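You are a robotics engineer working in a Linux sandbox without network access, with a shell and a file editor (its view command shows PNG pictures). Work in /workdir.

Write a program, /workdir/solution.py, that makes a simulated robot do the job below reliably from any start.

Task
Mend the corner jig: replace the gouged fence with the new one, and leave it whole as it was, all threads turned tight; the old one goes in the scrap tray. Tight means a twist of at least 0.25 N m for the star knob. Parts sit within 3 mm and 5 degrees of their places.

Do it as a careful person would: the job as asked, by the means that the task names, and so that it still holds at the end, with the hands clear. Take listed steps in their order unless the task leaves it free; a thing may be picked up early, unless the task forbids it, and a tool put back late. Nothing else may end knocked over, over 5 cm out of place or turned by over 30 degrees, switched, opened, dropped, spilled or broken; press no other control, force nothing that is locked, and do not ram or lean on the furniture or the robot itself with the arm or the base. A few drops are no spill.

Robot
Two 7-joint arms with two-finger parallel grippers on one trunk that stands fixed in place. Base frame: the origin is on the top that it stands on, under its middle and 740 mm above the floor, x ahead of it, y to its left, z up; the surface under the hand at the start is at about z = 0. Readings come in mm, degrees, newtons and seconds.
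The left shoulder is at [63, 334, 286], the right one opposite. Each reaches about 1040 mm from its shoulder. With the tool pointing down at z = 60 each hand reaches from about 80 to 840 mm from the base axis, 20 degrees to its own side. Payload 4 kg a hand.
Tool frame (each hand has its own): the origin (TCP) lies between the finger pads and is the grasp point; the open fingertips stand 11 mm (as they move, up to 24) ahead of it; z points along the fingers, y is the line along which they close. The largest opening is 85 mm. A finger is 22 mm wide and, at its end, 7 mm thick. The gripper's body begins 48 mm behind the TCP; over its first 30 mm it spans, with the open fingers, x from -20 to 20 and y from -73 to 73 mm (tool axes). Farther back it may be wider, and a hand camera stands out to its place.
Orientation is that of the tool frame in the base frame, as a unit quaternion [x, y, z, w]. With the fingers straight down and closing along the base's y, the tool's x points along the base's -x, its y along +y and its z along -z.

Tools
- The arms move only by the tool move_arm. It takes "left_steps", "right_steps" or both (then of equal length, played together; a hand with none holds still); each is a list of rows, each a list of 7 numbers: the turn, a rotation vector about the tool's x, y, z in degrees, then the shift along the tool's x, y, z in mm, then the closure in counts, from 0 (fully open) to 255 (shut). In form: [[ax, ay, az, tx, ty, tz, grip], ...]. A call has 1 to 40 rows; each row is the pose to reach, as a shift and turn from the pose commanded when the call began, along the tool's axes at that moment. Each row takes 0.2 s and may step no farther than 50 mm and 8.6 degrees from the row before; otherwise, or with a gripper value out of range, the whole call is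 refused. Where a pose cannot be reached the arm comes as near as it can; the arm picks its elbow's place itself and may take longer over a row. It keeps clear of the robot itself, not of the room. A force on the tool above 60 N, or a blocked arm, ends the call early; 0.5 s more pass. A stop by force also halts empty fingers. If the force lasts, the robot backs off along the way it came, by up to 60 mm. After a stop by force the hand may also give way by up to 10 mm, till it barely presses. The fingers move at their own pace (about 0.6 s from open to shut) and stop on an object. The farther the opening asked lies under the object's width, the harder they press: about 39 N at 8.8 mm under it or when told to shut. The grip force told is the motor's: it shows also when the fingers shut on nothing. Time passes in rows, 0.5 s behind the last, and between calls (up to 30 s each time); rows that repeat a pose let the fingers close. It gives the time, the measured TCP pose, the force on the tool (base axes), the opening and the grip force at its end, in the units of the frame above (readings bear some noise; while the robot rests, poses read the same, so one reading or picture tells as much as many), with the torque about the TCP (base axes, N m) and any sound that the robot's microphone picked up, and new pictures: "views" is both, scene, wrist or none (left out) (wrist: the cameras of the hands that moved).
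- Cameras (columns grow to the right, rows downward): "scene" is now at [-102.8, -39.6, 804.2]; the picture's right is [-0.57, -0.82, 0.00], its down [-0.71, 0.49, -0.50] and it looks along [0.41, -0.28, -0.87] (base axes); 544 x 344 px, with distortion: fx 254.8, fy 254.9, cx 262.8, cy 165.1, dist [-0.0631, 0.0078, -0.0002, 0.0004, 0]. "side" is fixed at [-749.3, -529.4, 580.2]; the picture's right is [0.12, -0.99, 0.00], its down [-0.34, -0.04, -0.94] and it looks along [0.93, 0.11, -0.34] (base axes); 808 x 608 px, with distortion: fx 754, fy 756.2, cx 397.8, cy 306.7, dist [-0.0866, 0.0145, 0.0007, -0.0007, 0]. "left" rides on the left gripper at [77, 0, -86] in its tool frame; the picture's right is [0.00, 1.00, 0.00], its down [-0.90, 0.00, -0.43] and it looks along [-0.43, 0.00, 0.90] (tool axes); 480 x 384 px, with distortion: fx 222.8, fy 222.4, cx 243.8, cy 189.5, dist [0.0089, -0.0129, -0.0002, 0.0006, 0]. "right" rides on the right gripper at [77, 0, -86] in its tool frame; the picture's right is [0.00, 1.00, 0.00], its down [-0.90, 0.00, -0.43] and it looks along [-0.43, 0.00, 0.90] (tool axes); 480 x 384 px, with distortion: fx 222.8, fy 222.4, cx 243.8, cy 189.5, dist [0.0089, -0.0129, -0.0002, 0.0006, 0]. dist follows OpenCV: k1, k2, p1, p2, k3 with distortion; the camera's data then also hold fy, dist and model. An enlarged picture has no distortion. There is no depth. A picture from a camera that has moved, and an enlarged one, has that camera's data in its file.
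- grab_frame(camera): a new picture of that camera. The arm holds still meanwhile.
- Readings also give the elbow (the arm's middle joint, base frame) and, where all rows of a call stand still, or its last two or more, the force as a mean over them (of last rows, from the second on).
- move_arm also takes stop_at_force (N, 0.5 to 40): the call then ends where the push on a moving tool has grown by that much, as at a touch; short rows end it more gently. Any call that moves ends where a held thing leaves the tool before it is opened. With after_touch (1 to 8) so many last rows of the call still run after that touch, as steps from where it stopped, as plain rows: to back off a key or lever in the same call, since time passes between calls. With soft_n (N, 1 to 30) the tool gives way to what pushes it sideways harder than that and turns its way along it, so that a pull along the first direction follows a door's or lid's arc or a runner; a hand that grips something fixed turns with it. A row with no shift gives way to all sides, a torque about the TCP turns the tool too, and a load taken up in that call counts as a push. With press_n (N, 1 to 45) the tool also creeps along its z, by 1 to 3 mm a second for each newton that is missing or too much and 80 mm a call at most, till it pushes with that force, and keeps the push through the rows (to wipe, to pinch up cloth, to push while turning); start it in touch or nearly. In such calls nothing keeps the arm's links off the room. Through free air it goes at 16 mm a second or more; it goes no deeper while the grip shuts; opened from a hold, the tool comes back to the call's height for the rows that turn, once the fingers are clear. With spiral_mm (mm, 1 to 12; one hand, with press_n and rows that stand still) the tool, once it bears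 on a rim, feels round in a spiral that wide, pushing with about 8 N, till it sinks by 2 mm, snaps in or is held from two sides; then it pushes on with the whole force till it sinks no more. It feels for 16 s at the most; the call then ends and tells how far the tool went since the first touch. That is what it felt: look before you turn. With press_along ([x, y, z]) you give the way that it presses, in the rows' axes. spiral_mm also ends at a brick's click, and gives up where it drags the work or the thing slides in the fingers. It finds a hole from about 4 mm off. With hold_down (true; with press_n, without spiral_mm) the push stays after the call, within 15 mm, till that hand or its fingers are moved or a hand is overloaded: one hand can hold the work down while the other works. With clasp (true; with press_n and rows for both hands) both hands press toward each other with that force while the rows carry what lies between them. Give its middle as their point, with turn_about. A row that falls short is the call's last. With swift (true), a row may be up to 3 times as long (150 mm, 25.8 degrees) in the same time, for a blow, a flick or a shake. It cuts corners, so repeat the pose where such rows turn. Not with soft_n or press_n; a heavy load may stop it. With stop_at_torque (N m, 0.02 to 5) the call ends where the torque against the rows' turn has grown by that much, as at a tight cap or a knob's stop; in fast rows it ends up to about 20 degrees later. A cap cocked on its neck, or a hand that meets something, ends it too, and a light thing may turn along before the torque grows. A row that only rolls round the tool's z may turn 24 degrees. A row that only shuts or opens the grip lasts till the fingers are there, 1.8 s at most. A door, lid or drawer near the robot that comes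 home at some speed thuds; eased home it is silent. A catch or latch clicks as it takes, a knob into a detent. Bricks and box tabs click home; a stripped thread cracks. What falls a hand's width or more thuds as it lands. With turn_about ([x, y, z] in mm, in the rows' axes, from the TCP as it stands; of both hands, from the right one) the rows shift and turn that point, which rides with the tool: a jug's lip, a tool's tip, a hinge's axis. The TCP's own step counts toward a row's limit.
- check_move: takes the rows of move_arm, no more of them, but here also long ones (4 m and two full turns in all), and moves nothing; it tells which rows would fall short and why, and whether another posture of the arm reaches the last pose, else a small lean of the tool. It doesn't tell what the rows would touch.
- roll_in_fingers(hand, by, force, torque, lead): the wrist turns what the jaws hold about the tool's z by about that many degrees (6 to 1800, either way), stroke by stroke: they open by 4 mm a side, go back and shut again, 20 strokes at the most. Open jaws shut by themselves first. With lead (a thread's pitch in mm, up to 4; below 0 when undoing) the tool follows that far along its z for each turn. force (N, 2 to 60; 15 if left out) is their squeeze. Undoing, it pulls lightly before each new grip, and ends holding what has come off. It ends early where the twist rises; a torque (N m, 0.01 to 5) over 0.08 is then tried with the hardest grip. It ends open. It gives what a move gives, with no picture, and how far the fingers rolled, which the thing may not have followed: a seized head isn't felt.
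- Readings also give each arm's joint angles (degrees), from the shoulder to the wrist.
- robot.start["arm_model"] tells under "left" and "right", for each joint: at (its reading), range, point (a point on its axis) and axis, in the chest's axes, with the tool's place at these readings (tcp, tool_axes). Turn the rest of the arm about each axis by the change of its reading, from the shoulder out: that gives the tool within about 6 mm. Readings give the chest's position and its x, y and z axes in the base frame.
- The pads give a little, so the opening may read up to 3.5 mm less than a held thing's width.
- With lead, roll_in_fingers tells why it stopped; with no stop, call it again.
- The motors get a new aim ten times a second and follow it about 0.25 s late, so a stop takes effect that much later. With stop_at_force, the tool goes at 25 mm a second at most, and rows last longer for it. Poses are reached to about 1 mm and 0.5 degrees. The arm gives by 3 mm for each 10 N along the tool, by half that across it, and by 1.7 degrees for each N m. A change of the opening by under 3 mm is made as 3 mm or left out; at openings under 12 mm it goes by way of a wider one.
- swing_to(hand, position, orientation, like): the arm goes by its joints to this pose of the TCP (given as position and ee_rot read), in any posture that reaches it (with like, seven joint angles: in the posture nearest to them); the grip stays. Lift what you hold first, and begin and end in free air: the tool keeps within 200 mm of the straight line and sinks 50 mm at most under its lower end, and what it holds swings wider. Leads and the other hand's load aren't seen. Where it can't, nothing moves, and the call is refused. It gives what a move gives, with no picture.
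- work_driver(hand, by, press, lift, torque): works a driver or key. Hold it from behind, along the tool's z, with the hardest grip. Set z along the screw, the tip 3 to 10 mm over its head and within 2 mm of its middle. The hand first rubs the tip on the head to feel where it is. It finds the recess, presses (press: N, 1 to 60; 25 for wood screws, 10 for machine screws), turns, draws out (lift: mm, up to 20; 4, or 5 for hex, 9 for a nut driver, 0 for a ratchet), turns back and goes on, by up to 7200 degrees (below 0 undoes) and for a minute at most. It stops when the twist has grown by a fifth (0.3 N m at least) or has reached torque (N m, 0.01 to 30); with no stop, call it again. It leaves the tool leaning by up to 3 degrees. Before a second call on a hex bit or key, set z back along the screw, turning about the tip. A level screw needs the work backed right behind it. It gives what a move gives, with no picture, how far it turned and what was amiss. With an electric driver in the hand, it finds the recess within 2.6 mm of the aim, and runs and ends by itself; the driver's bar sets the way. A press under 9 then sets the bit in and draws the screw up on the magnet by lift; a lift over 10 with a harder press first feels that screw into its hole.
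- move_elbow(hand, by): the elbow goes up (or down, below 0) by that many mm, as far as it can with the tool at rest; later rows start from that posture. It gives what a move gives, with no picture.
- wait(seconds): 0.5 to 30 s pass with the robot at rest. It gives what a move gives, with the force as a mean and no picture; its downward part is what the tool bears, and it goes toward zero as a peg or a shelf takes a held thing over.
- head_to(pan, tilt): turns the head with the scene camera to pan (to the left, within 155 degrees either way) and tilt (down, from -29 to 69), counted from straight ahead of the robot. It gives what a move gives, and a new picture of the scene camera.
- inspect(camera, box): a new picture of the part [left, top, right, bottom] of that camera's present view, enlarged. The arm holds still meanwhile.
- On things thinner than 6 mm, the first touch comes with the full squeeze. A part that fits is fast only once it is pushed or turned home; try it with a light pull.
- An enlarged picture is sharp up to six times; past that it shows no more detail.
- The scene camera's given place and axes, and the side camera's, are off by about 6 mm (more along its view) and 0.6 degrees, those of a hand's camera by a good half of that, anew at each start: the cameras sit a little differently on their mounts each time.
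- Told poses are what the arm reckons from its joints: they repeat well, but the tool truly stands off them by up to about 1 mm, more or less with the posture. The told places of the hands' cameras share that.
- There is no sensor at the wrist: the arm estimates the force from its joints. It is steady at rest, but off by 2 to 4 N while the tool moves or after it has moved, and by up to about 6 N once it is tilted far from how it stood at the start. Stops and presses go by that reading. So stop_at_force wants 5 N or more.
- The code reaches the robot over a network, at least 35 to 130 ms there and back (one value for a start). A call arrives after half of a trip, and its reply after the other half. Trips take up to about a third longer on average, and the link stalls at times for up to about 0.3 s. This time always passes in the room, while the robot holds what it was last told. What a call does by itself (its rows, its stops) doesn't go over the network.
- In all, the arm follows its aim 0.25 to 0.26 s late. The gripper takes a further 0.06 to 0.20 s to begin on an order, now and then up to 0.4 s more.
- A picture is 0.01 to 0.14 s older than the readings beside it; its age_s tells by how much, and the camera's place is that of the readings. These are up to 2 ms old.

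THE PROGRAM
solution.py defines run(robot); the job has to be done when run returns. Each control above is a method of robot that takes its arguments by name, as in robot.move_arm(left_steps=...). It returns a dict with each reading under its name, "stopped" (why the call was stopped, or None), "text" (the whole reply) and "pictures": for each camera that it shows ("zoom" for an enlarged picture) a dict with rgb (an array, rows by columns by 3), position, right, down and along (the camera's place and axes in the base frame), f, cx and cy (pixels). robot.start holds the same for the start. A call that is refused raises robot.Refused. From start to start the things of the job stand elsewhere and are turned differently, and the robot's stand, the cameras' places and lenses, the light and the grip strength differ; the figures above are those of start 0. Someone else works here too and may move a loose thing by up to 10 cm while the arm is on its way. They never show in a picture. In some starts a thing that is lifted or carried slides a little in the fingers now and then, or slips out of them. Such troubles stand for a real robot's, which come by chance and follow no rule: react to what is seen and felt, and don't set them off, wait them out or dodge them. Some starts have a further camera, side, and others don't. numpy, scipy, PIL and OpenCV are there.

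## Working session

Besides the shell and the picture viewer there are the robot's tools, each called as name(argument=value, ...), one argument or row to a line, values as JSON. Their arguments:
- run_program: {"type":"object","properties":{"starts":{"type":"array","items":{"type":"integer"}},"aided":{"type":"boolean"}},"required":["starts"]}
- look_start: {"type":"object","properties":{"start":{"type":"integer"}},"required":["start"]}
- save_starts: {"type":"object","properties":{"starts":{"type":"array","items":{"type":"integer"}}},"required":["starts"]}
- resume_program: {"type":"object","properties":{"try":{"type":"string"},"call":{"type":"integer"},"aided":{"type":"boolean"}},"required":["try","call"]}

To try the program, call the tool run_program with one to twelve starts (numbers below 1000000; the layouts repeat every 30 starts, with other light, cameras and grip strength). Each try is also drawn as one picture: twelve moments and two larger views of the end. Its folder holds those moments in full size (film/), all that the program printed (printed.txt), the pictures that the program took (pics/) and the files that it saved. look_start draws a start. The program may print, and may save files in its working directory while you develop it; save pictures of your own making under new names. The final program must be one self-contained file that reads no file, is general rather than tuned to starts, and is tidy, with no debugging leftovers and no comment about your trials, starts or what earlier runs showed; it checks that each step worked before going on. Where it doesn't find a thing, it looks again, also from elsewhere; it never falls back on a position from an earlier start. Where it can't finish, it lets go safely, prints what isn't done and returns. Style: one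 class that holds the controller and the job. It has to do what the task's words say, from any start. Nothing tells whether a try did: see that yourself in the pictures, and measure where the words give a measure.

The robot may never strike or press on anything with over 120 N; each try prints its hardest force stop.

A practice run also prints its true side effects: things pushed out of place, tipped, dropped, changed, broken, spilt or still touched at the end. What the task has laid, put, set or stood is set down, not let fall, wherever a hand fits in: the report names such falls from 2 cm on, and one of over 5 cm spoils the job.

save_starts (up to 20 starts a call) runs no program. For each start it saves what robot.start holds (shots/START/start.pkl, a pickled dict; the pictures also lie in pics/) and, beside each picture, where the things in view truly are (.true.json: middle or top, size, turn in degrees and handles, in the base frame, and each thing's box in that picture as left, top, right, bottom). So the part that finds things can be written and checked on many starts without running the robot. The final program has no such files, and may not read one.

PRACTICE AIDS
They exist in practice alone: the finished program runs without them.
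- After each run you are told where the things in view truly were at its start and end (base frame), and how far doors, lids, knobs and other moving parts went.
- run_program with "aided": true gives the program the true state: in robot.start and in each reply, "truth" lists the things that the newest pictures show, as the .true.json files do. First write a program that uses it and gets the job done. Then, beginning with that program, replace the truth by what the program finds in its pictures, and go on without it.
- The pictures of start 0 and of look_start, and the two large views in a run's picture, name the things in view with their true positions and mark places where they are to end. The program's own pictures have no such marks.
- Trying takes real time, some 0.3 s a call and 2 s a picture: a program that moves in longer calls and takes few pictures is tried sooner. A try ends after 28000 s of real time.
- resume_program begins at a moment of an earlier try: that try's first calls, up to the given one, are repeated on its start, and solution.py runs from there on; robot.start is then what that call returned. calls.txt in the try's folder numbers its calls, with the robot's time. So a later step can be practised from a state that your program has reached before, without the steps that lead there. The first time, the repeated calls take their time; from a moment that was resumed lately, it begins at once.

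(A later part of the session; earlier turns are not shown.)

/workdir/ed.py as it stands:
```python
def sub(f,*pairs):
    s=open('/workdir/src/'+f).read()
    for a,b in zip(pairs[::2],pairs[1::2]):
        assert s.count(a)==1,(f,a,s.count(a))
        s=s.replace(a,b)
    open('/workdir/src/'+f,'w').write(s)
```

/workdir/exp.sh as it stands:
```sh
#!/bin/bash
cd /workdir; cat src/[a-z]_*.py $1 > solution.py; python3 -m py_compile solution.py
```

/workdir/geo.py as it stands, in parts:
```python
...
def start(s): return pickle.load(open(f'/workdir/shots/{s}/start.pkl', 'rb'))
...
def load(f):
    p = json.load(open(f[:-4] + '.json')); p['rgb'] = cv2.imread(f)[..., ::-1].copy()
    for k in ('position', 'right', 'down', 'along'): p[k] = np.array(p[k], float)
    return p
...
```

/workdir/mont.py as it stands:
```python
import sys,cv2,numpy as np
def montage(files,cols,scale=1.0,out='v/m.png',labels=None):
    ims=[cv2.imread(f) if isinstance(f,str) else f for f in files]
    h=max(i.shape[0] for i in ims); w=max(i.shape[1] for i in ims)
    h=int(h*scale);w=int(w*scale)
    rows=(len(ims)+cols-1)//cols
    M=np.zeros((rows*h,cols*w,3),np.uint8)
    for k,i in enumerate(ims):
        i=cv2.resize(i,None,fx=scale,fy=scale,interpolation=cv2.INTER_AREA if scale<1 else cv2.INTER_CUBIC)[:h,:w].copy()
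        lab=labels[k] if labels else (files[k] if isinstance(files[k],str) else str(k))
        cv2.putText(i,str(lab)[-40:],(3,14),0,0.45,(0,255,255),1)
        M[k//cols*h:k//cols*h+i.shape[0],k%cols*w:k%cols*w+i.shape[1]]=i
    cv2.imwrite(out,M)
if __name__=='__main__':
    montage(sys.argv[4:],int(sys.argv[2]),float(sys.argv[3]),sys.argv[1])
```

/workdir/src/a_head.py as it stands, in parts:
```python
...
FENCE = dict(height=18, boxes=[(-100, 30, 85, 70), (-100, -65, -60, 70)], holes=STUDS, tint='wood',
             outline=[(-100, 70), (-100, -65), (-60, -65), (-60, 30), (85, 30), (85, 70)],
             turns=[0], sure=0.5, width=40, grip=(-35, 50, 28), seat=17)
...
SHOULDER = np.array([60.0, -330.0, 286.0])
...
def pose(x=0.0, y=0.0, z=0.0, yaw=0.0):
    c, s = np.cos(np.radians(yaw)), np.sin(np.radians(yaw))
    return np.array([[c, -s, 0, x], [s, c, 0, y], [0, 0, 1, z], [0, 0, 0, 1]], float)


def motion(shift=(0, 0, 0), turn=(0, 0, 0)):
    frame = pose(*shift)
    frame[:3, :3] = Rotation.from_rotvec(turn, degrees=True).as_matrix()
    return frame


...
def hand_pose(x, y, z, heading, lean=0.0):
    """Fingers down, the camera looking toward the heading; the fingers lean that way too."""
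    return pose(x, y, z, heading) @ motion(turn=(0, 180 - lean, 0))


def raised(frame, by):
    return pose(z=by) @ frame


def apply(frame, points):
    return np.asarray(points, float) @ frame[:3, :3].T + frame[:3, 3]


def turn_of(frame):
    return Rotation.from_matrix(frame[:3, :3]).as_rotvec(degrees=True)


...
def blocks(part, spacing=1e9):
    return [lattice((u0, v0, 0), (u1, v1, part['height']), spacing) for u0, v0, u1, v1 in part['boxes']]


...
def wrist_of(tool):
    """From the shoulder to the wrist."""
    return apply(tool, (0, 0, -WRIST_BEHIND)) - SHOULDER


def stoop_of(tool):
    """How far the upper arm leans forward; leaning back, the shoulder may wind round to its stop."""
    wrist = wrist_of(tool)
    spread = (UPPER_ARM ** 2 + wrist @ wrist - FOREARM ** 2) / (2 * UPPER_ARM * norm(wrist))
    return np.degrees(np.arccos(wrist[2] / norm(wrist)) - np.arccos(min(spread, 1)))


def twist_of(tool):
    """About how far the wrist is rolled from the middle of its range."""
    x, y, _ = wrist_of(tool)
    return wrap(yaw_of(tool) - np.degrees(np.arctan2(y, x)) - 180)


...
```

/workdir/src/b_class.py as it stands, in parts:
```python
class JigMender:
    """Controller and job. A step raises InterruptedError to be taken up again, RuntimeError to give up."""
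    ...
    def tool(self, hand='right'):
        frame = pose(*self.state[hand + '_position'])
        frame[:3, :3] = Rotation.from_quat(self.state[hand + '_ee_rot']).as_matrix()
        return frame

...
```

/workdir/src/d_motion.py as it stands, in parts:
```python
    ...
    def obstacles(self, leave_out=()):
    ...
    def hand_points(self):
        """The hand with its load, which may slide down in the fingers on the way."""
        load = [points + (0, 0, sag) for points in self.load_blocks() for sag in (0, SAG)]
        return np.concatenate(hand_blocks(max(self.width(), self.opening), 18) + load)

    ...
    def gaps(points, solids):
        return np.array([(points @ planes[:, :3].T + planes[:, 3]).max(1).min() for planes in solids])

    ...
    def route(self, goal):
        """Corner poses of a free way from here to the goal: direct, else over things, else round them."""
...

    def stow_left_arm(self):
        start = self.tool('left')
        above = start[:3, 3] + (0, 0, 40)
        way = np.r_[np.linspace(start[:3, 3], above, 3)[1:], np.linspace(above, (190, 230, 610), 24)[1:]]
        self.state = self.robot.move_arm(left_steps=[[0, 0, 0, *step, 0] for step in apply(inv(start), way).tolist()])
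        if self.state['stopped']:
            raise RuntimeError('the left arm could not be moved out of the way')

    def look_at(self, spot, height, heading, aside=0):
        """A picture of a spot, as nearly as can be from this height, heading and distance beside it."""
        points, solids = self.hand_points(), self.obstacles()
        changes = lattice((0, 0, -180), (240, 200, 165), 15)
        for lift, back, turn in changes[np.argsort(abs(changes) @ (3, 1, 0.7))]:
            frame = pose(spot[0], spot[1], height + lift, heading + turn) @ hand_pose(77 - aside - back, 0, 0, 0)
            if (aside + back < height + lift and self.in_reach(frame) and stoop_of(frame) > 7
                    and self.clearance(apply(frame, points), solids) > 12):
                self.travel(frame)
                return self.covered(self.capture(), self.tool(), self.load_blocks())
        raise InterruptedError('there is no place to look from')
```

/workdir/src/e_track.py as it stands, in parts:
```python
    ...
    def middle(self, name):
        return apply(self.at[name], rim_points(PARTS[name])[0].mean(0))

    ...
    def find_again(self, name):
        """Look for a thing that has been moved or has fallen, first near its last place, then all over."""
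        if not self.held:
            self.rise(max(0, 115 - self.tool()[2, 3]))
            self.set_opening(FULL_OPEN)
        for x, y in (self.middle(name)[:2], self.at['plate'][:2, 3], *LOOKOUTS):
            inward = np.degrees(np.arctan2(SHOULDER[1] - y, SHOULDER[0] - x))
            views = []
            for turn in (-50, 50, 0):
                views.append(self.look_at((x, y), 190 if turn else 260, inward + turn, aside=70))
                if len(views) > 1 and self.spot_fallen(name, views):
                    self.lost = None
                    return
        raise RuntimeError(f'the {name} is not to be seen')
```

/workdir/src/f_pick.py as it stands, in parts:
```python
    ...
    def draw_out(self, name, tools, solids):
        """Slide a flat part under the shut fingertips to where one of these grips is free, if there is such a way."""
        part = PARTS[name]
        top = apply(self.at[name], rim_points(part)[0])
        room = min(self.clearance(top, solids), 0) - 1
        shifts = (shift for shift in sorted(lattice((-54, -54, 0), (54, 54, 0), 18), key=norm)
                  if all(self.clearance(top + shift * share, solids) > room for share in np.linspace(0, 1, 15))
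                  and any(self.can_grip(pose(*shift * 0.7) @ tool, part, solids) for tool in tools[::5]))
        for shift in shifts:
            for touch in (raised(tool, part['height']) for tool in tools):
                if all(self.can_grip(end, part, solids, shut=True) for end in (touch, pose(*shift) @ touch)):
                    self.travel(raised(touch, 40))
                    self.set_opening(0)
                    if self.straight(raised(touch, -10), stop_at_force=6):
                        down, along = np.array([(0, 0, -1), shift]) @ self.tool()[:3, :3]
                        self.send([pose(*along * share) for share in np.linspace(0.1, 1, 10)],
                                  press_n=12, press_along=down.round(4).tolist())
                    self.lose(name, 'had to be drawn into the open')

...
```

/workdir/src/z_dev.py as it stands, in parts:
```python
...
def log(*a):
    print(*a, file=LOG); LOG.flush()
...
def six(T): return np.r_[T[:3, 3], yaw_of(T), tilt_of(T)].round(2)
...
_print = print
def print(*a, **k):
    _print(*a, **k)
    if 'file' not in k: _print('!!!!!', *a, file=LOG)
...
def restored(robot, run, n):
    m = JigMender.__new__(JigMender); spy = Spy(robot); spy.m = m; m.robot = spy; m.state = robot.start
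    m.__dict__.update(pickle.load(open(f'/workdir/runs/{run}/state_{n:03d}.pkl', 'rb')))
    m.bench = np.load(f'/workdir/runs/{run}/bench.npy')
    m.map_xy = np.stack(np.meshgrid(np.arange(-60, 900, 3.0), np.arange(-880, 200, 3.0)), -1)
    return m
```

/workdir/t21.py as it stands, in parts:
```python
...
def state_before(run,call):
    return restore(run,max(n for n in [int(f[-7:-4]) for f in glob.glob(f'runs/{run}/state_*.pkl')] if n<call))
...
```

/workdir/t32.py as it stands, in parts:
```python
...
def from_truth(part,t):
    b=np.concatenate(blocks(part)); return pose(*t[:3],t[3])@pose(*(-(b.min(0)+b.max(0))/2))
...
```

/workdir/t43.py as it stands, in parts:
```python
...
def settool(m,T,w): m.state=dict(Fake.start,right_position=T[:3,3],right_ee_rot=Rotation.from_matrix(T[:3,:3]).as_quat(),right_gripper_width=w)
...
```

```bash
cd /workdir && cat > t53.py <<'E'
from t43 import *
m=state_before('028_start1',330); m.held=None; m.lost='new fence'; m.opening=85.3
inh=inv(hand_pose(163.2,-146,30.2,-60.1,11.8))@from_truth(FENCE,(138.2,-198.4,9,-60.2))
T=hand_pose(192.4,34.4,112.6,-84.4,12); m.at['new fence']=T@inh; settool(m,raised(T,2.4),85.3)
x,y=m.middle('new fence')[:2]; inward=np.degrees(np.arctan2(SHOULDER[1]-y,SHOULDER[0]-x)); print(x,y)
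def travel(goal):
    t=time.time()
    print('goal',six(goal),'wrist',norm(wrist_of(goal)).round(),'stoop',stoop_of(goal).round(),'twist',twist_of(goal).round(),m.gaps(apply(goal,m.hand_points()),m.obstacles())[:5].round())
    try: print(len(m.route(goal)))
    except InterruptedError: print('noway',time.time()-t)
    raise KeyError
m.travel=travel
for left in ([190,230,610],[190,230,600],[185,225,605]):
  m.state['left_position']=left
  for dx,dy in ((0,0),(0,20)):
    try: m.look_at((x+dx,y+dy),190,inward-50,aside=70)
    except KeyError: pass
E
python3 t53.py; grep -v "grab" runs/028_start1/calls.txt | sed -n '1,2p' | cut -c1-300; ls runs/028_start1/pics | tail -3; python3 - <<'E'
import pickle
print(pickle.load(open('/workdir/shots/1/start.pkl','rb'))['left_position'])
E
```

```text
166.85547327683685 19.368392154552787
goal [ 160.41   16.63  190.   -157.01  180.  ] wrist 419.0 stoop 16.0 twist -51.0 [241.  79. 113.  39.  61.]
2
goal [ 160.41   36.63  190.   -157.01  180.  ] wrist 436.0 stoop 18.0 twist -52.0 [261.  79. 118.  20.  67.]
2
goal [ 160.41   16.63  190.   -157.01  180.  ] wrist 419.0 stoop 16.0 twist -51.0 [241.  79. 113.  39.  61.]
2
goal [ 160.41   36.63  190.   -157.01  180.  ] wrist 436.0 stoop 18.0 twist -52.0 [261.  79. 118.  19.  67.]
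2
goal [ 160.41   16.63  190.   -157.01  180.  ] wrist 419.0 stoop 16.0 twist -51.0 [241.  79. 113.  34.  61.]
2
goal [ 160.41   36.63  190.   -157.01  180.  ] wrist 436.0 stoop 18.0 twist -52.0 [261.  79. 118.  15.  67.]
2
1 4.6 s move_arm
2 5.3 s move_arm
360_right.png
364_right.json
364_right.png
[376.4, -10.6, 276.1]
```

```bash
cd /workdir && ls runs/028_start1/state_*; cat > e13.py <<'E'
def run(robot):
    m = restored(robot, '028_start1', 312); m.held = None; m.lost = 'new fence'; m.opening = 85.3
    b = np.concatenate(blocks(FENCE))
    inh = inv(hand_pose(163.2,-146,30.2,-60.1,11.8)) @ pose(138.2,-198.4,9,-60.2) @ pose(*(-(b.min(0)+b.max(0))/2))
    m.at['new fence'] = raised(m.tool(), -2.4) @ inh
    pickle.dump({k: v for k, v in robot.start.items() if k != 'pictures'}, open('st.pkl', 'wb'))
    log(robot.start['left_position'], robot.start['left_ee_rot'])
    route = m.route
    def spy(goal):
        log('goal', six(goal), m.gaps(apply(goal, m.hand_points()), m.obstacles()).round(), m.gaps(apply(m.tool(), m.hand_points()), m.obstacles()).round())
        return route(goal)
    m.route = spy
    try: m.find_again('new fence')
    except InterruptedError as e: log(e)
E
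./exp.sh e13.py
```

```text
runs/028_start1/state_000.pkl
runs/028_start1/state_001.pkl
runs/028_start1/state_010.pkl
runs/028_start1/state_020.pkl
runs/028_start1/state_133.pkl
runs/028_start1/state_244.pkl
runs/028_start1/state_277.pkl
runs/028_start1/state_312.pkl
```

resume_program(
  try="runs/028_start1",
  call=330,
  aided=true,
)

```text
start 1: the program ran to its end; ended at 541 s after 2 calls; force stops 0; side effects: none; picture: runs/029_start1/film.png
truly, at the start (base frame, mm): new fence middle [138.0, -199.0, 9.0], turned -60.0 degrees; clamp bar middle [356.0, -367.0, 40.0], turned -45.0 degrees; star knob middle [434.0, -379.0, 59.0], turned -45.0 degrees; star knob middle [278.0, -347.0, 59.0], turned -45.0 degrees; gouged fence middle [358.0, -381.0, 26.0], turned -45.0 degrees; scrap tray top [573.0, -572.0, 4.0], turned -45.0 degrees; jig leaflet middle [450.0, -163.0, 133.0], turned -43.0 degrees; jig plate middle [361.0, -388.0, 26.0], turned -45.0 degrees; scrap tray middle [573.0, -572.0, 18.0], turned -45.0 degrees
truly, at the end (base frame, mm): new fence middle [139.0, -32.0, 9.0], turned -106.0 degrees; clamp bar middle [237.0, -534.0, 5.0], turned -80.0 degrees; star knob middle [427.0, -646.0, 14.0], turned 15.0 degrees; star knob middle [389.0, -607.0, 14.0], turned 15.0 degrees; gouged fence middle [572.0, -578.0, 13.0], turned -45.0 degrees; jig leaflet middle [450.0, -163.0, 133.0], turned -43.0 degrees
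```

```bash
cd /workdir && cut -c1-250 runs/029_start1/log.txt | grep -v TRUTH
```

```text
[232.8, 174.4, 540.5] [0.0, 1.0, -0.002, 0.002]
#1 t540 move 1x [-0.  0. -0.  0.  0.  0.  0.]  -> [192.6  34.3 115.2] h-84.5 l12.0 F [-2.7, 0.0, 0.0] w 85.2 J [ 55  35 -31 105  -6] 
#2 t541 move 1x [0. 0. 0. 0. 0. 0. 0.]  -> [192.6  34.3 115.2] h-84.5 l12.0 F [-2.9, -0.1, -0.1] w 85.2 J [ 55  35 -31 105  -6] 
goal [182.05 -13.41 190.   112.81 180.  ] [202.  79. 102.  14.  35. 340. 340. 451. 224. 331. 213. 482. 482. 555. 506.] [298.  47.  93.  21.  54. 458. 458. 525. 245. 405. 272. 556. 556. 668. 620.]
there is no free way for the hand
```

```bash
cd /workdir && for d in runs/02[12478]_*; do echo -n "${d#runs/*_start}:$(head -1 $d/calls.txt | awk '{print $2}') "; done; echo; python3 - <<'E'
import pickle,glob
for f in sorted(glob.glob('/workdir/shots/*/start.pkl'),key=lambda f:int(f.split('/')[-2]))[:32]:
    s=pickle.load(open(f,'rb')); print(f.split('/')[-2],s['left_position'],s['left_joint angles'],s['left_elbow'])
print([(j['range']) for j in s['arm_model']['left']['joints']] if 'joints' in s['arm_model']['left'] else s['arm_model']['left'])
print(pickle.load(open('/workdir/runs/029_start1/st.pkl','rb'))['left_joint angles'])
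E
```

```text
10:4.8 11:4.8 12:4.8 13:4.8 18:4.8 19:4.8 2:4.8 20:4.9 21:4.8 22:4.8 23:4.8 5:4.8 23:5.0 24:4.8 25:4.8 26:1.1 27:4.8 28:4.8 29:4.8 31:4.8 32:4.8 36:4.8 39:4.8 9:4.8 43:4.6 46:4.6 53:4.8 54:4.6 60:4.7 61:4.6 64:4.6 66:4.6 67:4.6 68:4.8 69:4.8 71:4.6 10:4.5 12:4.6 15:4.4 18:4.4 2:4.8 20:4.6 21:4.4 22:4.6 27:4.6 29:4.7 3:4.6 6:4.6 0:4.4 1:4.6 11:4.8 13:4.5 16:4.4 23:4.6 24:4.7 26:1.2 4:5.0 7:4.4 8:4.7 9:4.6 
0 [543.4, -8.3, 344.7] [34.7, 41.8, -0.6, 38.2, 0.4, 99.9, 145.0] [293.9, 175.2, 600.1]
1 [376.4, -10.6, 276.1] [49.2, 22.7, 3.3, 83.7, -1.3, 73.7, 134.2] [170.0, 210.0, 674.1]
2 [375.1, -27.9, 246.0] [50.9, 25.6, 3.7, 84.9, -1.7, 69.6, 133.1] [178.9, 191.8, 664.9]
3 [373.6, -43.1, 270.1] [48.8, 26.1, -1.5, 79.5, 0.7, 74.5, 129.6] [186.0, 193.9, 664.1]
4 [373.7, -42.3, 243.7] [42.4, 27.7, -11.5, 82.6, 5.6, 70.2, 125.5] [207.0, 202.9, 659.1]
5 [543.4, -15.8, 286.3] [30.4, 42.5, -13.0, 48.7, 8.8, 89.5, 139.9] [307.0, 192.0, 596.9]
6 [538.1, -76.0, 289.4] [41.3, 48.3, 3.6, 35.6, -2.7, 96.1, 140.9] [300.1, 126.9, 566.0]
7 [374.9, -31.0, 341.7] [49.3, 23.1, 0.8, 70.7, -0.2, 86.1, 131.5] [172.1, 207.8, 672.9]
8 [542.9, -22.4, 310.4] [33.8, 42.9, -6.2, 42.8, 4.2, 94.6, 142.0] [301.0, 175.9, 594.9]
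9 [541.2, -49.0, 286.6] [36.3, 45.4, -5.2, 42.2, 3.7, 92.6, 140.2] [304.0, 157.1, 582.2]
10 [376.0, -13.1, 339.0] [53.9, 21.3, 10.3, 74.2, -3.7, 84.8, 136.1] [155.0, 209.1, 677.2]
11 [376.3, -10.7, 246.9] [38.7, 24.8, -12.2, 86.7, 5.4, 69.0, 128.1] [200.1, 225.0, 667.9]
12 [543.5, -29.9, 319.1] [37.3, 43.6, 2.2, 39.4, -1.5, 97.0, 144.1] [293.8, 158.0, 590.0]
13 [375.0, -30.6, 338.2] [55.1, 23.1, 10.3, 71.7, -4.0, 85.6, 134.7] [159.0, 197.2, 672.9]
14 [374.4, -28.7, 246.6] [40.8, 26.4, -11.9, 84.3, 5.5, 69.9, 126.8] [204.0, 212.9, 663.1]
15 [373.9, -47.6, 329.1] [54.2, 24.9, 6.7, 70.5, -2.8, 84.7, 132.1] [168.1, 189.1, 666.9]
16 [375.6, -22.6, 330.0] [49.8, 22.4, 2.8, 74.0, -1.1, 83.6, 132.9] [167.9, 210.9, 675.2]
17 [542.2, -37.1, 317.8] [35.4, 44.6, -5.6, 38.0, 4.0, 97.4, 141.2] [304.0, 164.1, 586.1]
18 [541.5, -47.2, 336.5] [36.4, 46.7, -5.9, 30.3, 4.4, 103.0, 140.6] [308.9, 153.2, 575.1]
19 [372.5, -53.2, 256.7] [45.4, 27.9, -8.5, 79.5, 4.2, 72.9, 125.9] [201.8, 194.0, 658.1]
20 [538.2, -75.1, 288.9] [41.2, 48.2, 3.5, 35.8, -2.6, 96.0, 140.9] [300.0, 127.0, 565.9]
21 [376.5, -8.3, 346.7] [53.5, 20.7, 10.5, 73.7, -3.7, 85.8, 136.5] [153.1, 212.9, 679.0]
22 [543.8, -1.3, 318.5] [30.8, 40.8, -9.3, 45.5, 6.1, 94.0, 142.6] [298.0, 193.9, 605.0]
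23 [540.9, -47.2, 296.6] [37.1, 45.2, -2.3, 40.6, 1.6, 94.3, 141.3] [301.0, 153.9, 583.0]
24 [374.8, -25.9, 278.1] [40.7, 24.8, -11.8, 80.8, 5.1, 75.0, 127.3] [196.1, 220.1, 667.9]
25 [538.1, -76.2, 292.2] [41.2, 48.3, 3.3, 35.0, -2.4, 96.7, 140.8] [300.0, 127.1, 564.9]
26 [536.6, -85.7, 322.8] [40.2, 51.7, -4.1, 22.6, 3.3, 105.7, 138.2] [316.2, 121.0, 547.0]
27 [375.4, -22.6, 267.0] [32.8, 26.3, -23.7, 82.3, 10.7, 73.6, 122.7] [218.0, 235.1, 664.1]
28 [374.2, -34.6, 334.5] [49.5, 23.6, 0.7, 71.4, -0.2, 85.0, 131.1] [172.9, 204.9, 670.9]
29 [376.2, -3.1, 345.2] [31.4, 22.1, -23.3, 73.7, 8.6, 85.9, 126.3] [195.9, 253.9, 677.2]
30 [542.7, -26.8, 301.1] [36.3, 42.9, 0.1, 44.2, -0.1, 93.0, 143.7] [293.9, 165.1, 593.9]
31 [375.2, -30.4, 252.6] [41.1, 26.3, -11.8, 83.3, 5.5, 71.0, 126.6] [203.2, 212.0, 664.0]
{'at': [41.05, 26.29, -11.79, 83.26, 5.49, 71.02, 126.56], 'range': [[-175.0, 175.0], [-126.0, 126.0], [-175.0, 175.0], [2.0, 145.0], [-175.0, 175.0], [-117.0, 117.0], [-175.0, 175.0]], 'point': [[60.0, 330.0, -128.3], [63.5, 334.1, 0.0], [138.0, 277.7, 188.7], [203.3, 212.5, 377.8], [315.7, 50.3, 310.6], [375.2, -30.3, 276.1], [375.0, -30.4, 108.7]], 'axis': [[0.0, 0.0, -1.0], [0.6567, 0.7541, 0.0], [0.334, -0.2909, 0.8966], [0.7811, 0.6179, -0.0905], [0.5632, -0.7596, -0.3254], [0.8033, 0.5956, -0.0001], [-0.0002, 0.0001, -1.0]], 'slides': [False, False, False, False, False, False, False], 'tcp': [375.0, -30.4, -33.4], 'tool_axes': [[-1.0, 0.0001, 0.0002], [0.0001, 1.0, 0.0001], [-0.0002, 0.0001, -1.0]]}
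[44.5, -6.5, 2.3, 68.9, 0.2, 117.4, 137.9]
```

```bash
cd /workdir && ls start0/pics shots/26/pics shots/1/pics 2>/dev/null | head -30; ls shots/*/pics/*side.png | head -20 | tr '\n' ' '; ls runs/*/up.png; python3 mont.py v/m.png 2 0.9 start0/pics/000_side.png $(ls shots/*/pics/*side.png | sed -n '3p;7p') $(ls runs/*/up.png | head -1)
```

```text
shots/1/pics:
000_left.json
000_left.png
000_left.true.json
000_right.json
000_right.png
000_right.true.json
000_scene.json
000_scene.png
000_scene.true.json
000_side.json
000_side.png
000_side.true.json

shots/26/pics:
000_left.json
000_left.png
000_left.true.json
000_right.json
000_right.png
000_right.true.json
000_scene.json
000_scene.png
000_scene.true.json
000_side.json
000_side.png
000_side.true.json

start0/pics:
000_left.json
shots/0/pics/000_side.png shots/1/pics/000_side.png shots/10/pics/000_side.png shots/11/pics/000_side.png shots/12/pics/000_side.png shots/13/pics/000_side.png shots/14/pics/000_side.png shots/15/pics/000_side.png shots/16/pics/000_side.png shots/17/pics/000_side.png shots/18/pics/000_side.png shots/19/pics/000_side.png shots/2/pics/000_side.png shots/20/pics/000_side.png shots/21/pics/000_side.png shots/22/pics/000_side.png shots/23/pics/000_side.png shots/24/pics/000_side.png shots/25/pics/000_side.png shots/26/pics/000_side.png runs/023_start13/up.png
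runs/023_start17/up.png
runs/023_start22/up.png
runs/023_start8/up.png
```

View /workdir/v/m.png

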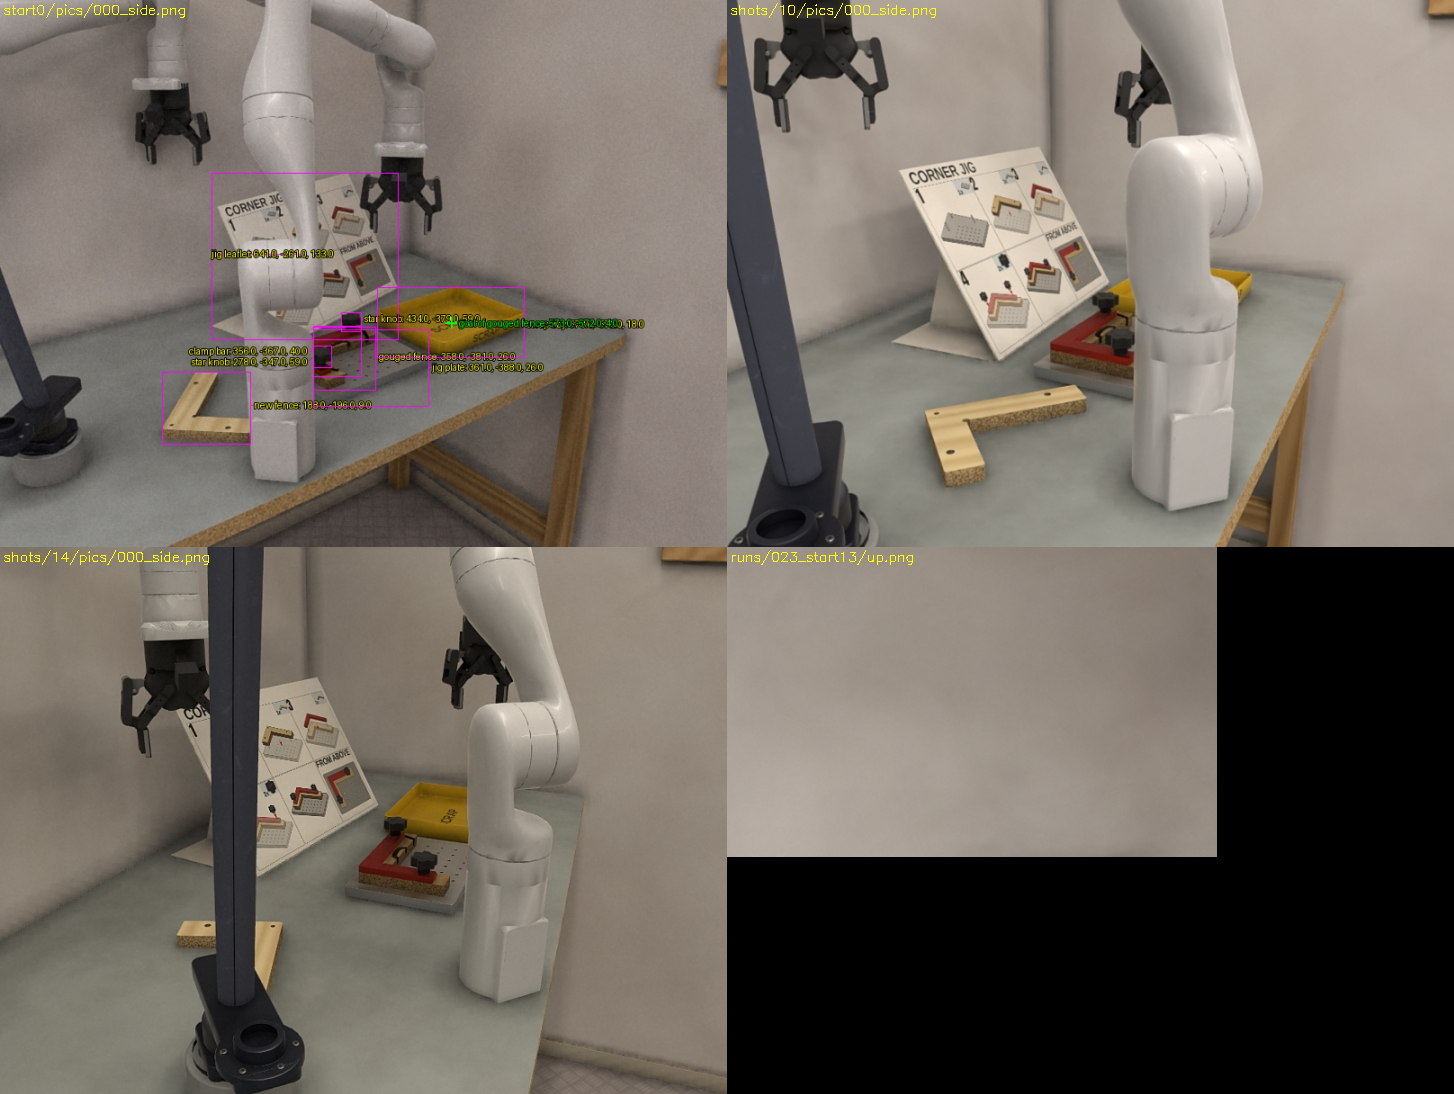

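```bash
cd /workdir && python3 - <<'E'
from ed import sub
s=open('src/d_motion.py').read(); a=s.index("    def stow_left_arm("); b=s.index("    def look_at(")
s=s[:a]+'''    def stow_left_arm(self):
        """Draw the idle hand up and in; it tips outward on the way, so that its wrist stays within range."""
        step = inv(self.tool('left')) @ motion((218, 179, 610), (-15.5, -15.5, 0)) @ hand_pose(0, 0, 0, 0)
        rows = np.linspace(0, 1, 25)[1:, None] * np.r_[turn_of(step), step[:3, 3], 0]
        self.state = self.robot.move_arm(left_steps=rows.tolist())
        if self.state['stopped']:
            raise RuntimeError('the left arm could not be moved out of the way')

'''+s[b:]
open('src/d_motion.py','w').write(s)
sub('f_pick.py', "press_n=12, press_along=down", "press_n=7, press_along=down")
sub('e_track.py', '''                views.append(self.look_at((x, y), 190 if turn else 260, inward + turn, aside=70))
                if len(views) > 1''', '''                with suppress(InterruptedError):
                    views.append(self.look_at((x, y), 190 if turn else 260, inward + turn, aside=70))
                if len(views) > 1''')
E
cat > e14.py <<'E'
def run(robot):
    m = JigMender(robot); m.stow_left_arm(); s = m.state
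    _print(s['time'], s['left_position'], s['left_joint angles'], s['left_elbow'], s['left_wrist_force'])
E
./exp.sh e14.py
```

```text
(no output)
```

run_program(
  starts=[26,1,29,18,4,10],
  aided=true,
)

```text
start 26: the program ran to its end; ended at 5 s after 1 calls; force stops 0; side effects: none; picture: runs/030_start26/film.png
truly, at the start (base frame, mm): new fence middle [246.0, -165.0, 9.0], turned -42.0 degrees; clamp bar middle [356.0, -367.0, 40.0], turned -45.0 degrees; star knob middle [434.0, -379.0, 59.0], turned -45.0 degrees; star knob middle [278.0, -347.0, 59.0], turned -45.0 degrees; gouged fence middle [358.0, -381.0, 26.0], turned -45.0 degrees; scrap tray top [573.0, -572.0, 4.0], turned -45.0 degrees; jig leaflet middle [533.0, -124.0, 133.0], turned -43.0 degrees; jig plate middle [361.0, -388.0, 26.0], turned -45.0 degrees; scrap tray middle [573.0, -572.0, 18.0], turned -45.0 degrees
truly, at the end (base frame, mm): new fence middle [246.0, -165.0, 9.0], turned -42.0 degrees; clamp bar middle [356.0, -367.0, 40.0], turned -45.0 degrees; star knob middle [434.0, -379.0, 59.0], turned -45.0 degrees; star knob middle [278.0, -347.0, 59.0], turned -45.0 degrees; gouged fence middle [358.0, -381.0, 26.0], turned -45.0 degrees; scrap tray top [573.0, -572.0, 4.0], turned -45.0 degrees; jig plate middle [361.0, -388.0, 26.0], turned -45.0 degrees; scrap tray middle [573.0, -572.0, 18.0], turned -45.0 degrees; jig leaflet middle [533.0, -124.0, 133.0], turned -43.0 degrees
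5.4 [217.7, 178.9, 610.3] [32.1, -18.0, -3.7, 65.7, -4.6, 110.4, 141.8] [-48.0, 403.9, 685.9] [-0.1, 0.8, -2.0]

start 1: the program ran to its end; ended at 5 s after 1 calls; force stops 0; side effects: none; picture: runs/030_start1/film.png
truly, at the start (base frame, mm): new fence middle [138.0, -199.0, 9.0], turned -60.0 degrees; clamp bar middle [356.0, -367.0, 40.0], turned -45.0 degrees; star knob middle [434.0, -379.0, 59.0], turned -45.0 degrees; star knob middle [278.0, -347.0, 59.0], turned -45.0 degrees; gouged fence middle [358.0, -381.0, 26.0], turned -45.0 degrees; scrap tray top [573.0, -572.0, 4.0], turned -45.0 degrees; jig leaflet middle [450.0, -163.0, 133.0], turned -43.0 degrees; jig plate middle [361.0, -388.0, 26.0], turned -45.0 degrees; scrap tray middle [573.0, -572.0, 18.0], turned -45.0 degrees
truly, at the end (base frame, mm): new fence middle [138.0, -199.0, 9.0], turned -60.0 degrees; clamp bar middle [356.0, -367.0, 40.0], turned -45.0 degrees; star knob middle [434.0, -379.0, 59.0], turned -45.0 degrees; star knob middle [278.0, -347.0, 59.0], turned -45.0 degrees; gouged fence middle [358.0, -381.0, 26.0], turned -45.0 degrees; scrap tray top [573.0, -572.0, 4.0], turned -45.0 degrees; jig plate middle [361.0, -388.0, 26.0], turned -45.0 degrees; scrap tray middle [573.0, -572.0, 18.0], turned -45.0 degrees; jig leaflet middle [450.0, -163.0, 133.0], turned -43.0 degrees
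5.4 [217.8, 179.1, 609.7] [49.1, -18.2, 2.6, 66.0, 1.6, 110.2, 134.5] [-22.0, 433.0, 685.9] [1.3, -1.6, 0.3]

start 29: the program ran to its end; ended at 5 s after 1 calls; force stops 0; side effects: none; picture: runs/030_start29/film.png
truly, at the start (base frame, mm): new fence middle [234.0, -171.0, 9.0], turned -59.0 degrees; clamp bar middle [356.0, -367.0, 40.0], turned -45.0 degrees; star knob middle [434.0, -379.0, 59.0], turned -45.0 degrees; star knob middle [278.0, -347.0, 59.0], turned -45.0 degrees; gouged fence middle [358.0, -381.0, 26.0], turned -45.0 degrees; scrap tray top [573.0, -572.0, 4.0], turned -45.0 degrees; jig plate middle [361.0, -388.0, 26.0], turned -45.0 degrees; jig leaflet middle [568.0, -182.0, 133.0], turned -53.0 degrees; scrap tray middle [573.0, -572.0, 18.0], turned -45.0 degrees
truly, at the end (base frame, mm): new fence middle [234.0, -171.0, 9.0], turned -59.0 degrees; clamp bar middle [356.0, -367.0, 40.0], turned -45.0 degrees; star knob middle [434.0, -379.0, 59.0], turned -45.0 degrees; star knob middle [278.0, -347.0, 59.0], turned -45.0 degrees; gouged fence middle [358.0, -381.0, 26.0], turned -45.0 degrees; scrap tray top [573.0, -572.0, 4.0], turned -45.0 degrees; jig plate middle [361.0, -388.0, 26.0], turned -45.0 degrees; scrap tray middle [573.0, -572.0, 18.0], turned -45.0 degrees; jig leaflet middle [568.0, -182.0, 133.0], turned -53.0 degrees
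5.4 [218.0, 179.8, 610.1] [20.2, -18.3, -7.4, 65.6, -9.3, 111.2, 147.2] [-63.1, 381.2, 685.1] [1.3, 0.0, -2.8]

start 18: the program ran to its end; ended at 5 s after 1 calls; force stops 0; side effects: none; picture: runs/030_start18/film.png
truly, at the start (base frame, mm): new fence middle [175.0, -45.0, 9.0], turned -147.0 degrees; clamp bar middle [356.0, -367.0, 40.0], turned -45.0 degrees; star knob middle [434.0, -379.0, 59.0], turned -45.0 degrees; star knob middle [278.0, -347.0, 59.0], turned -45.0 degrees; gouged fence middle [358.0, -381.0, 26.0], turned -45.0 degrees; scrap tray top [573.0, -572.0, 4.0], turned -45.0 degrees; jig leaflet middle [591.0, -165.0, 133.0], turned -46.0 degrees; scrap tray middle [573.0, -572.0, 18.0], turned -45.0 degrees; jig plate middle [361.0, -388.0, 26.0], turned -45.0 degrees
truly, at the end (base frame, mm): new fence middle [175.0, -45.0, 9.0], turned -147.0 degrees; clamp bar middle [356.0, -367.0, 40.0], turned -45.0 degrees; star knob middle [434.0, -379.0, 59.0], turned -45.0 degrees; star knob middle [278.0, -347.0, 59.0], turned -45.0 degrees; gouged fence middle [358.0, -381.0, 26.0], turned -45.0 degrees; scrap tray top [573.0, -572.0, 4.0], turned -45.0 degrees; scrap tray middle [573.0, -572.0, 18.0], turned -45.0 degrees; jig plate middle [361.0, -388.0, 26.0], turned -45.0 degrees
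5.4 [217.8, 179.9, 609.8] [28.1, -18.2, -4.7, 65.9, -6.3, 110.5, 143.8] [-54.1, 396.9, 685.0] [0.5, 1.6, 0.7]

start 4: the program ran to its end; ended at 5 s after 1 calls; force stops 0; side effects: none; picture: runs/030_start4/film.png
truly, at the start (base frame, mm): new fence middle [184.0, -208.0, 9.0], turned -146.0 degrees; clamp bar middle [356.0, -367.0, 40.0], turned -45.0 degrees; star knob middle [434.0, -379.0, 59.0], turned -45.0 degrees; star knob middle [278.0, -347.0, 59.0], turned -45.0 degrees; gouged fence middle [358.0, -381.0, 26.0], turned -45.0 degrees; scrap tray top [573.0, -572.0, 4.0], turned -45.0 degrees; jig leaflet middle [585.0, -200.0, 133.0], turned -55.0 degrees; jig plate middle [361.0, -388.0, 26.0], turned -45.0 degrees; scrap tray middle [573.0, -572.0, 18.0], turned -45.0 degrees
truly, at the end (base frame, mm): new fence middle [184.0, -208.0, 9.0], turned -146.0 degrees; clamp bar middle [356.0, -367.0, 40.0], turned -45.0 degrees; star knob middle [434.0, -379.0, 59.0], turned -45.0 degrees; star knob middle [278.0, -347.0, 59.0], turned -45.0 degrees; gouged fence middle [358.0, -381.0, 26.0], turned -45.0 degrees; scrap tray top [573.0, -572.0, 4.0], turned -45.0 degrees; jig plate middle [361.0, -388.0, 26.0], turned -45.0 degrees; scrap tray middle [573.0, -572.0, 18.0], turned -45.0 degrees; jig leaflet middle [585.0, -200.0, 133.0], turned -55.0 degrees
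5.4 [217.9, 179.6, 609.6] [33.5, -18.0, -2.6, 65.8, -4.5, 110.5, 141.3] [-46.0, 407.0, 686.0] [-0.4, -1.0, -1.1]

start 10: the program ran to its end; ended at 5 s after 1 calls; force stops 0; side effects: none; picture: runs/030_start10/film.png
truly, at the start (base frame, mm): new fence middle [186.0, -195.0, 9.0], turned -85.0 degrees; clamp bar middle [356.0, -367.0, 40.0], turned -45.0 degrees; star knob middle [434.0, -379.0, 59.0], turned -45.0 degrees; star knob middle [278.0, -347.0, 59.0], turned -45.0 degrees; gouged fence middle [358.0, -381.0, 26.0], turned -45.0 degrees; scrap tray top [573.0, -572.0, 4.0], turned -45.0 degrees; jig plate middle [361.0, -388.0, 26.0], turned -45.0 degrees; jig leaflet middle [614.0, -271.0, 133.0], turned -41.0 degrees; scrap tray middle [573.0, -572.0, 18.0], turned -45.0 degrees
truly, at the end (base frame, mm): new fence middle [186.0, -195.0, 9.0], turned -85.0 degrees; clamp bar middle [356.0, -367.0, 40.0], turned -45.0 degrees; star knob middle [434.0, -379.0, 59.0], turned -45.0 degrees; star knob middle [278.0, -347.0, 59.0], turned -45.0 degrees; gouged fence middle [358.0, -381.0, 26.0], turned -45.0 degrees; scrap tray top [573.0, -572.0, 4.0], turned -45.0 degrees; jig plate middle [361.0, -388.0, 26.0], turned -45.0 degrees; jig leaflet middle [614.0, -271.0, 133.0], turned -41.0 degrees; scrap tray middle [573.0, -572.0, 18.0], turned -45.0 degrees
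5.4 [217.3, 179.4, 609.6] [56.6, -18.4, 5.2, 66.1, 4.4, 110.4, 131.1] [-8.1, 443.0, 684.8] [0.8, -1.2, 0.8]
```

```bash
cd /workdir && ls && cat build.sh exp.sh && wc -l src/*.py
```

```text
__pycache__
base.py
build.sh
e1.py
e10.py
e11.py
e12.py
e13.py
e14.py
e2.py
e3.py
e4.py
ed.py
exp.sh
geo.py
lay.py
lg.sh
lint.py
lst.py
mont.py
off.py
old
pics
runs
shots
solution.py
src
start0
summ.py
t1.py
t10.py
t11.py
t12.py
t2.py
t20.py
t21.py
t3.py
t30.py
t31.py
t32.py
t33.py
t34.py
t35.py
t36.py
t37.py
t38.py
t39.py
t4.py
t40.py
t41.py
t42.py
t43.py
t44.py
t45.py
t46.py
t47.py
t48.py
t49.py
t5.py
t50.py
t51.py
t52.py
t53.py
t6.py
t7.py
t8.py
t9.py
v
#!/bin/bash
cd /workdir
if [ "$1" = final ]; then cat src/[a-y]_*.py | grep -v 'self\.note(' > solution.py; else cat src/[a-z]_*.py > solution.py; fi
python3 -m py_compile solution.py && wc -l solution.py
#!/bin/bash
cd /workdir; cat src/[a-z]_*.py $1 > solution.py; python3 -m py_compile solution.py
  191 src/a_head.py
   31 src/b_class.py
  271 src/c_vision.py
  187 src/d_motion.py
  142 src/e_track.py
  199 src/f_pick.py
  248 src/g_job.py
   68 src/z_dev.py
 1337 total
```

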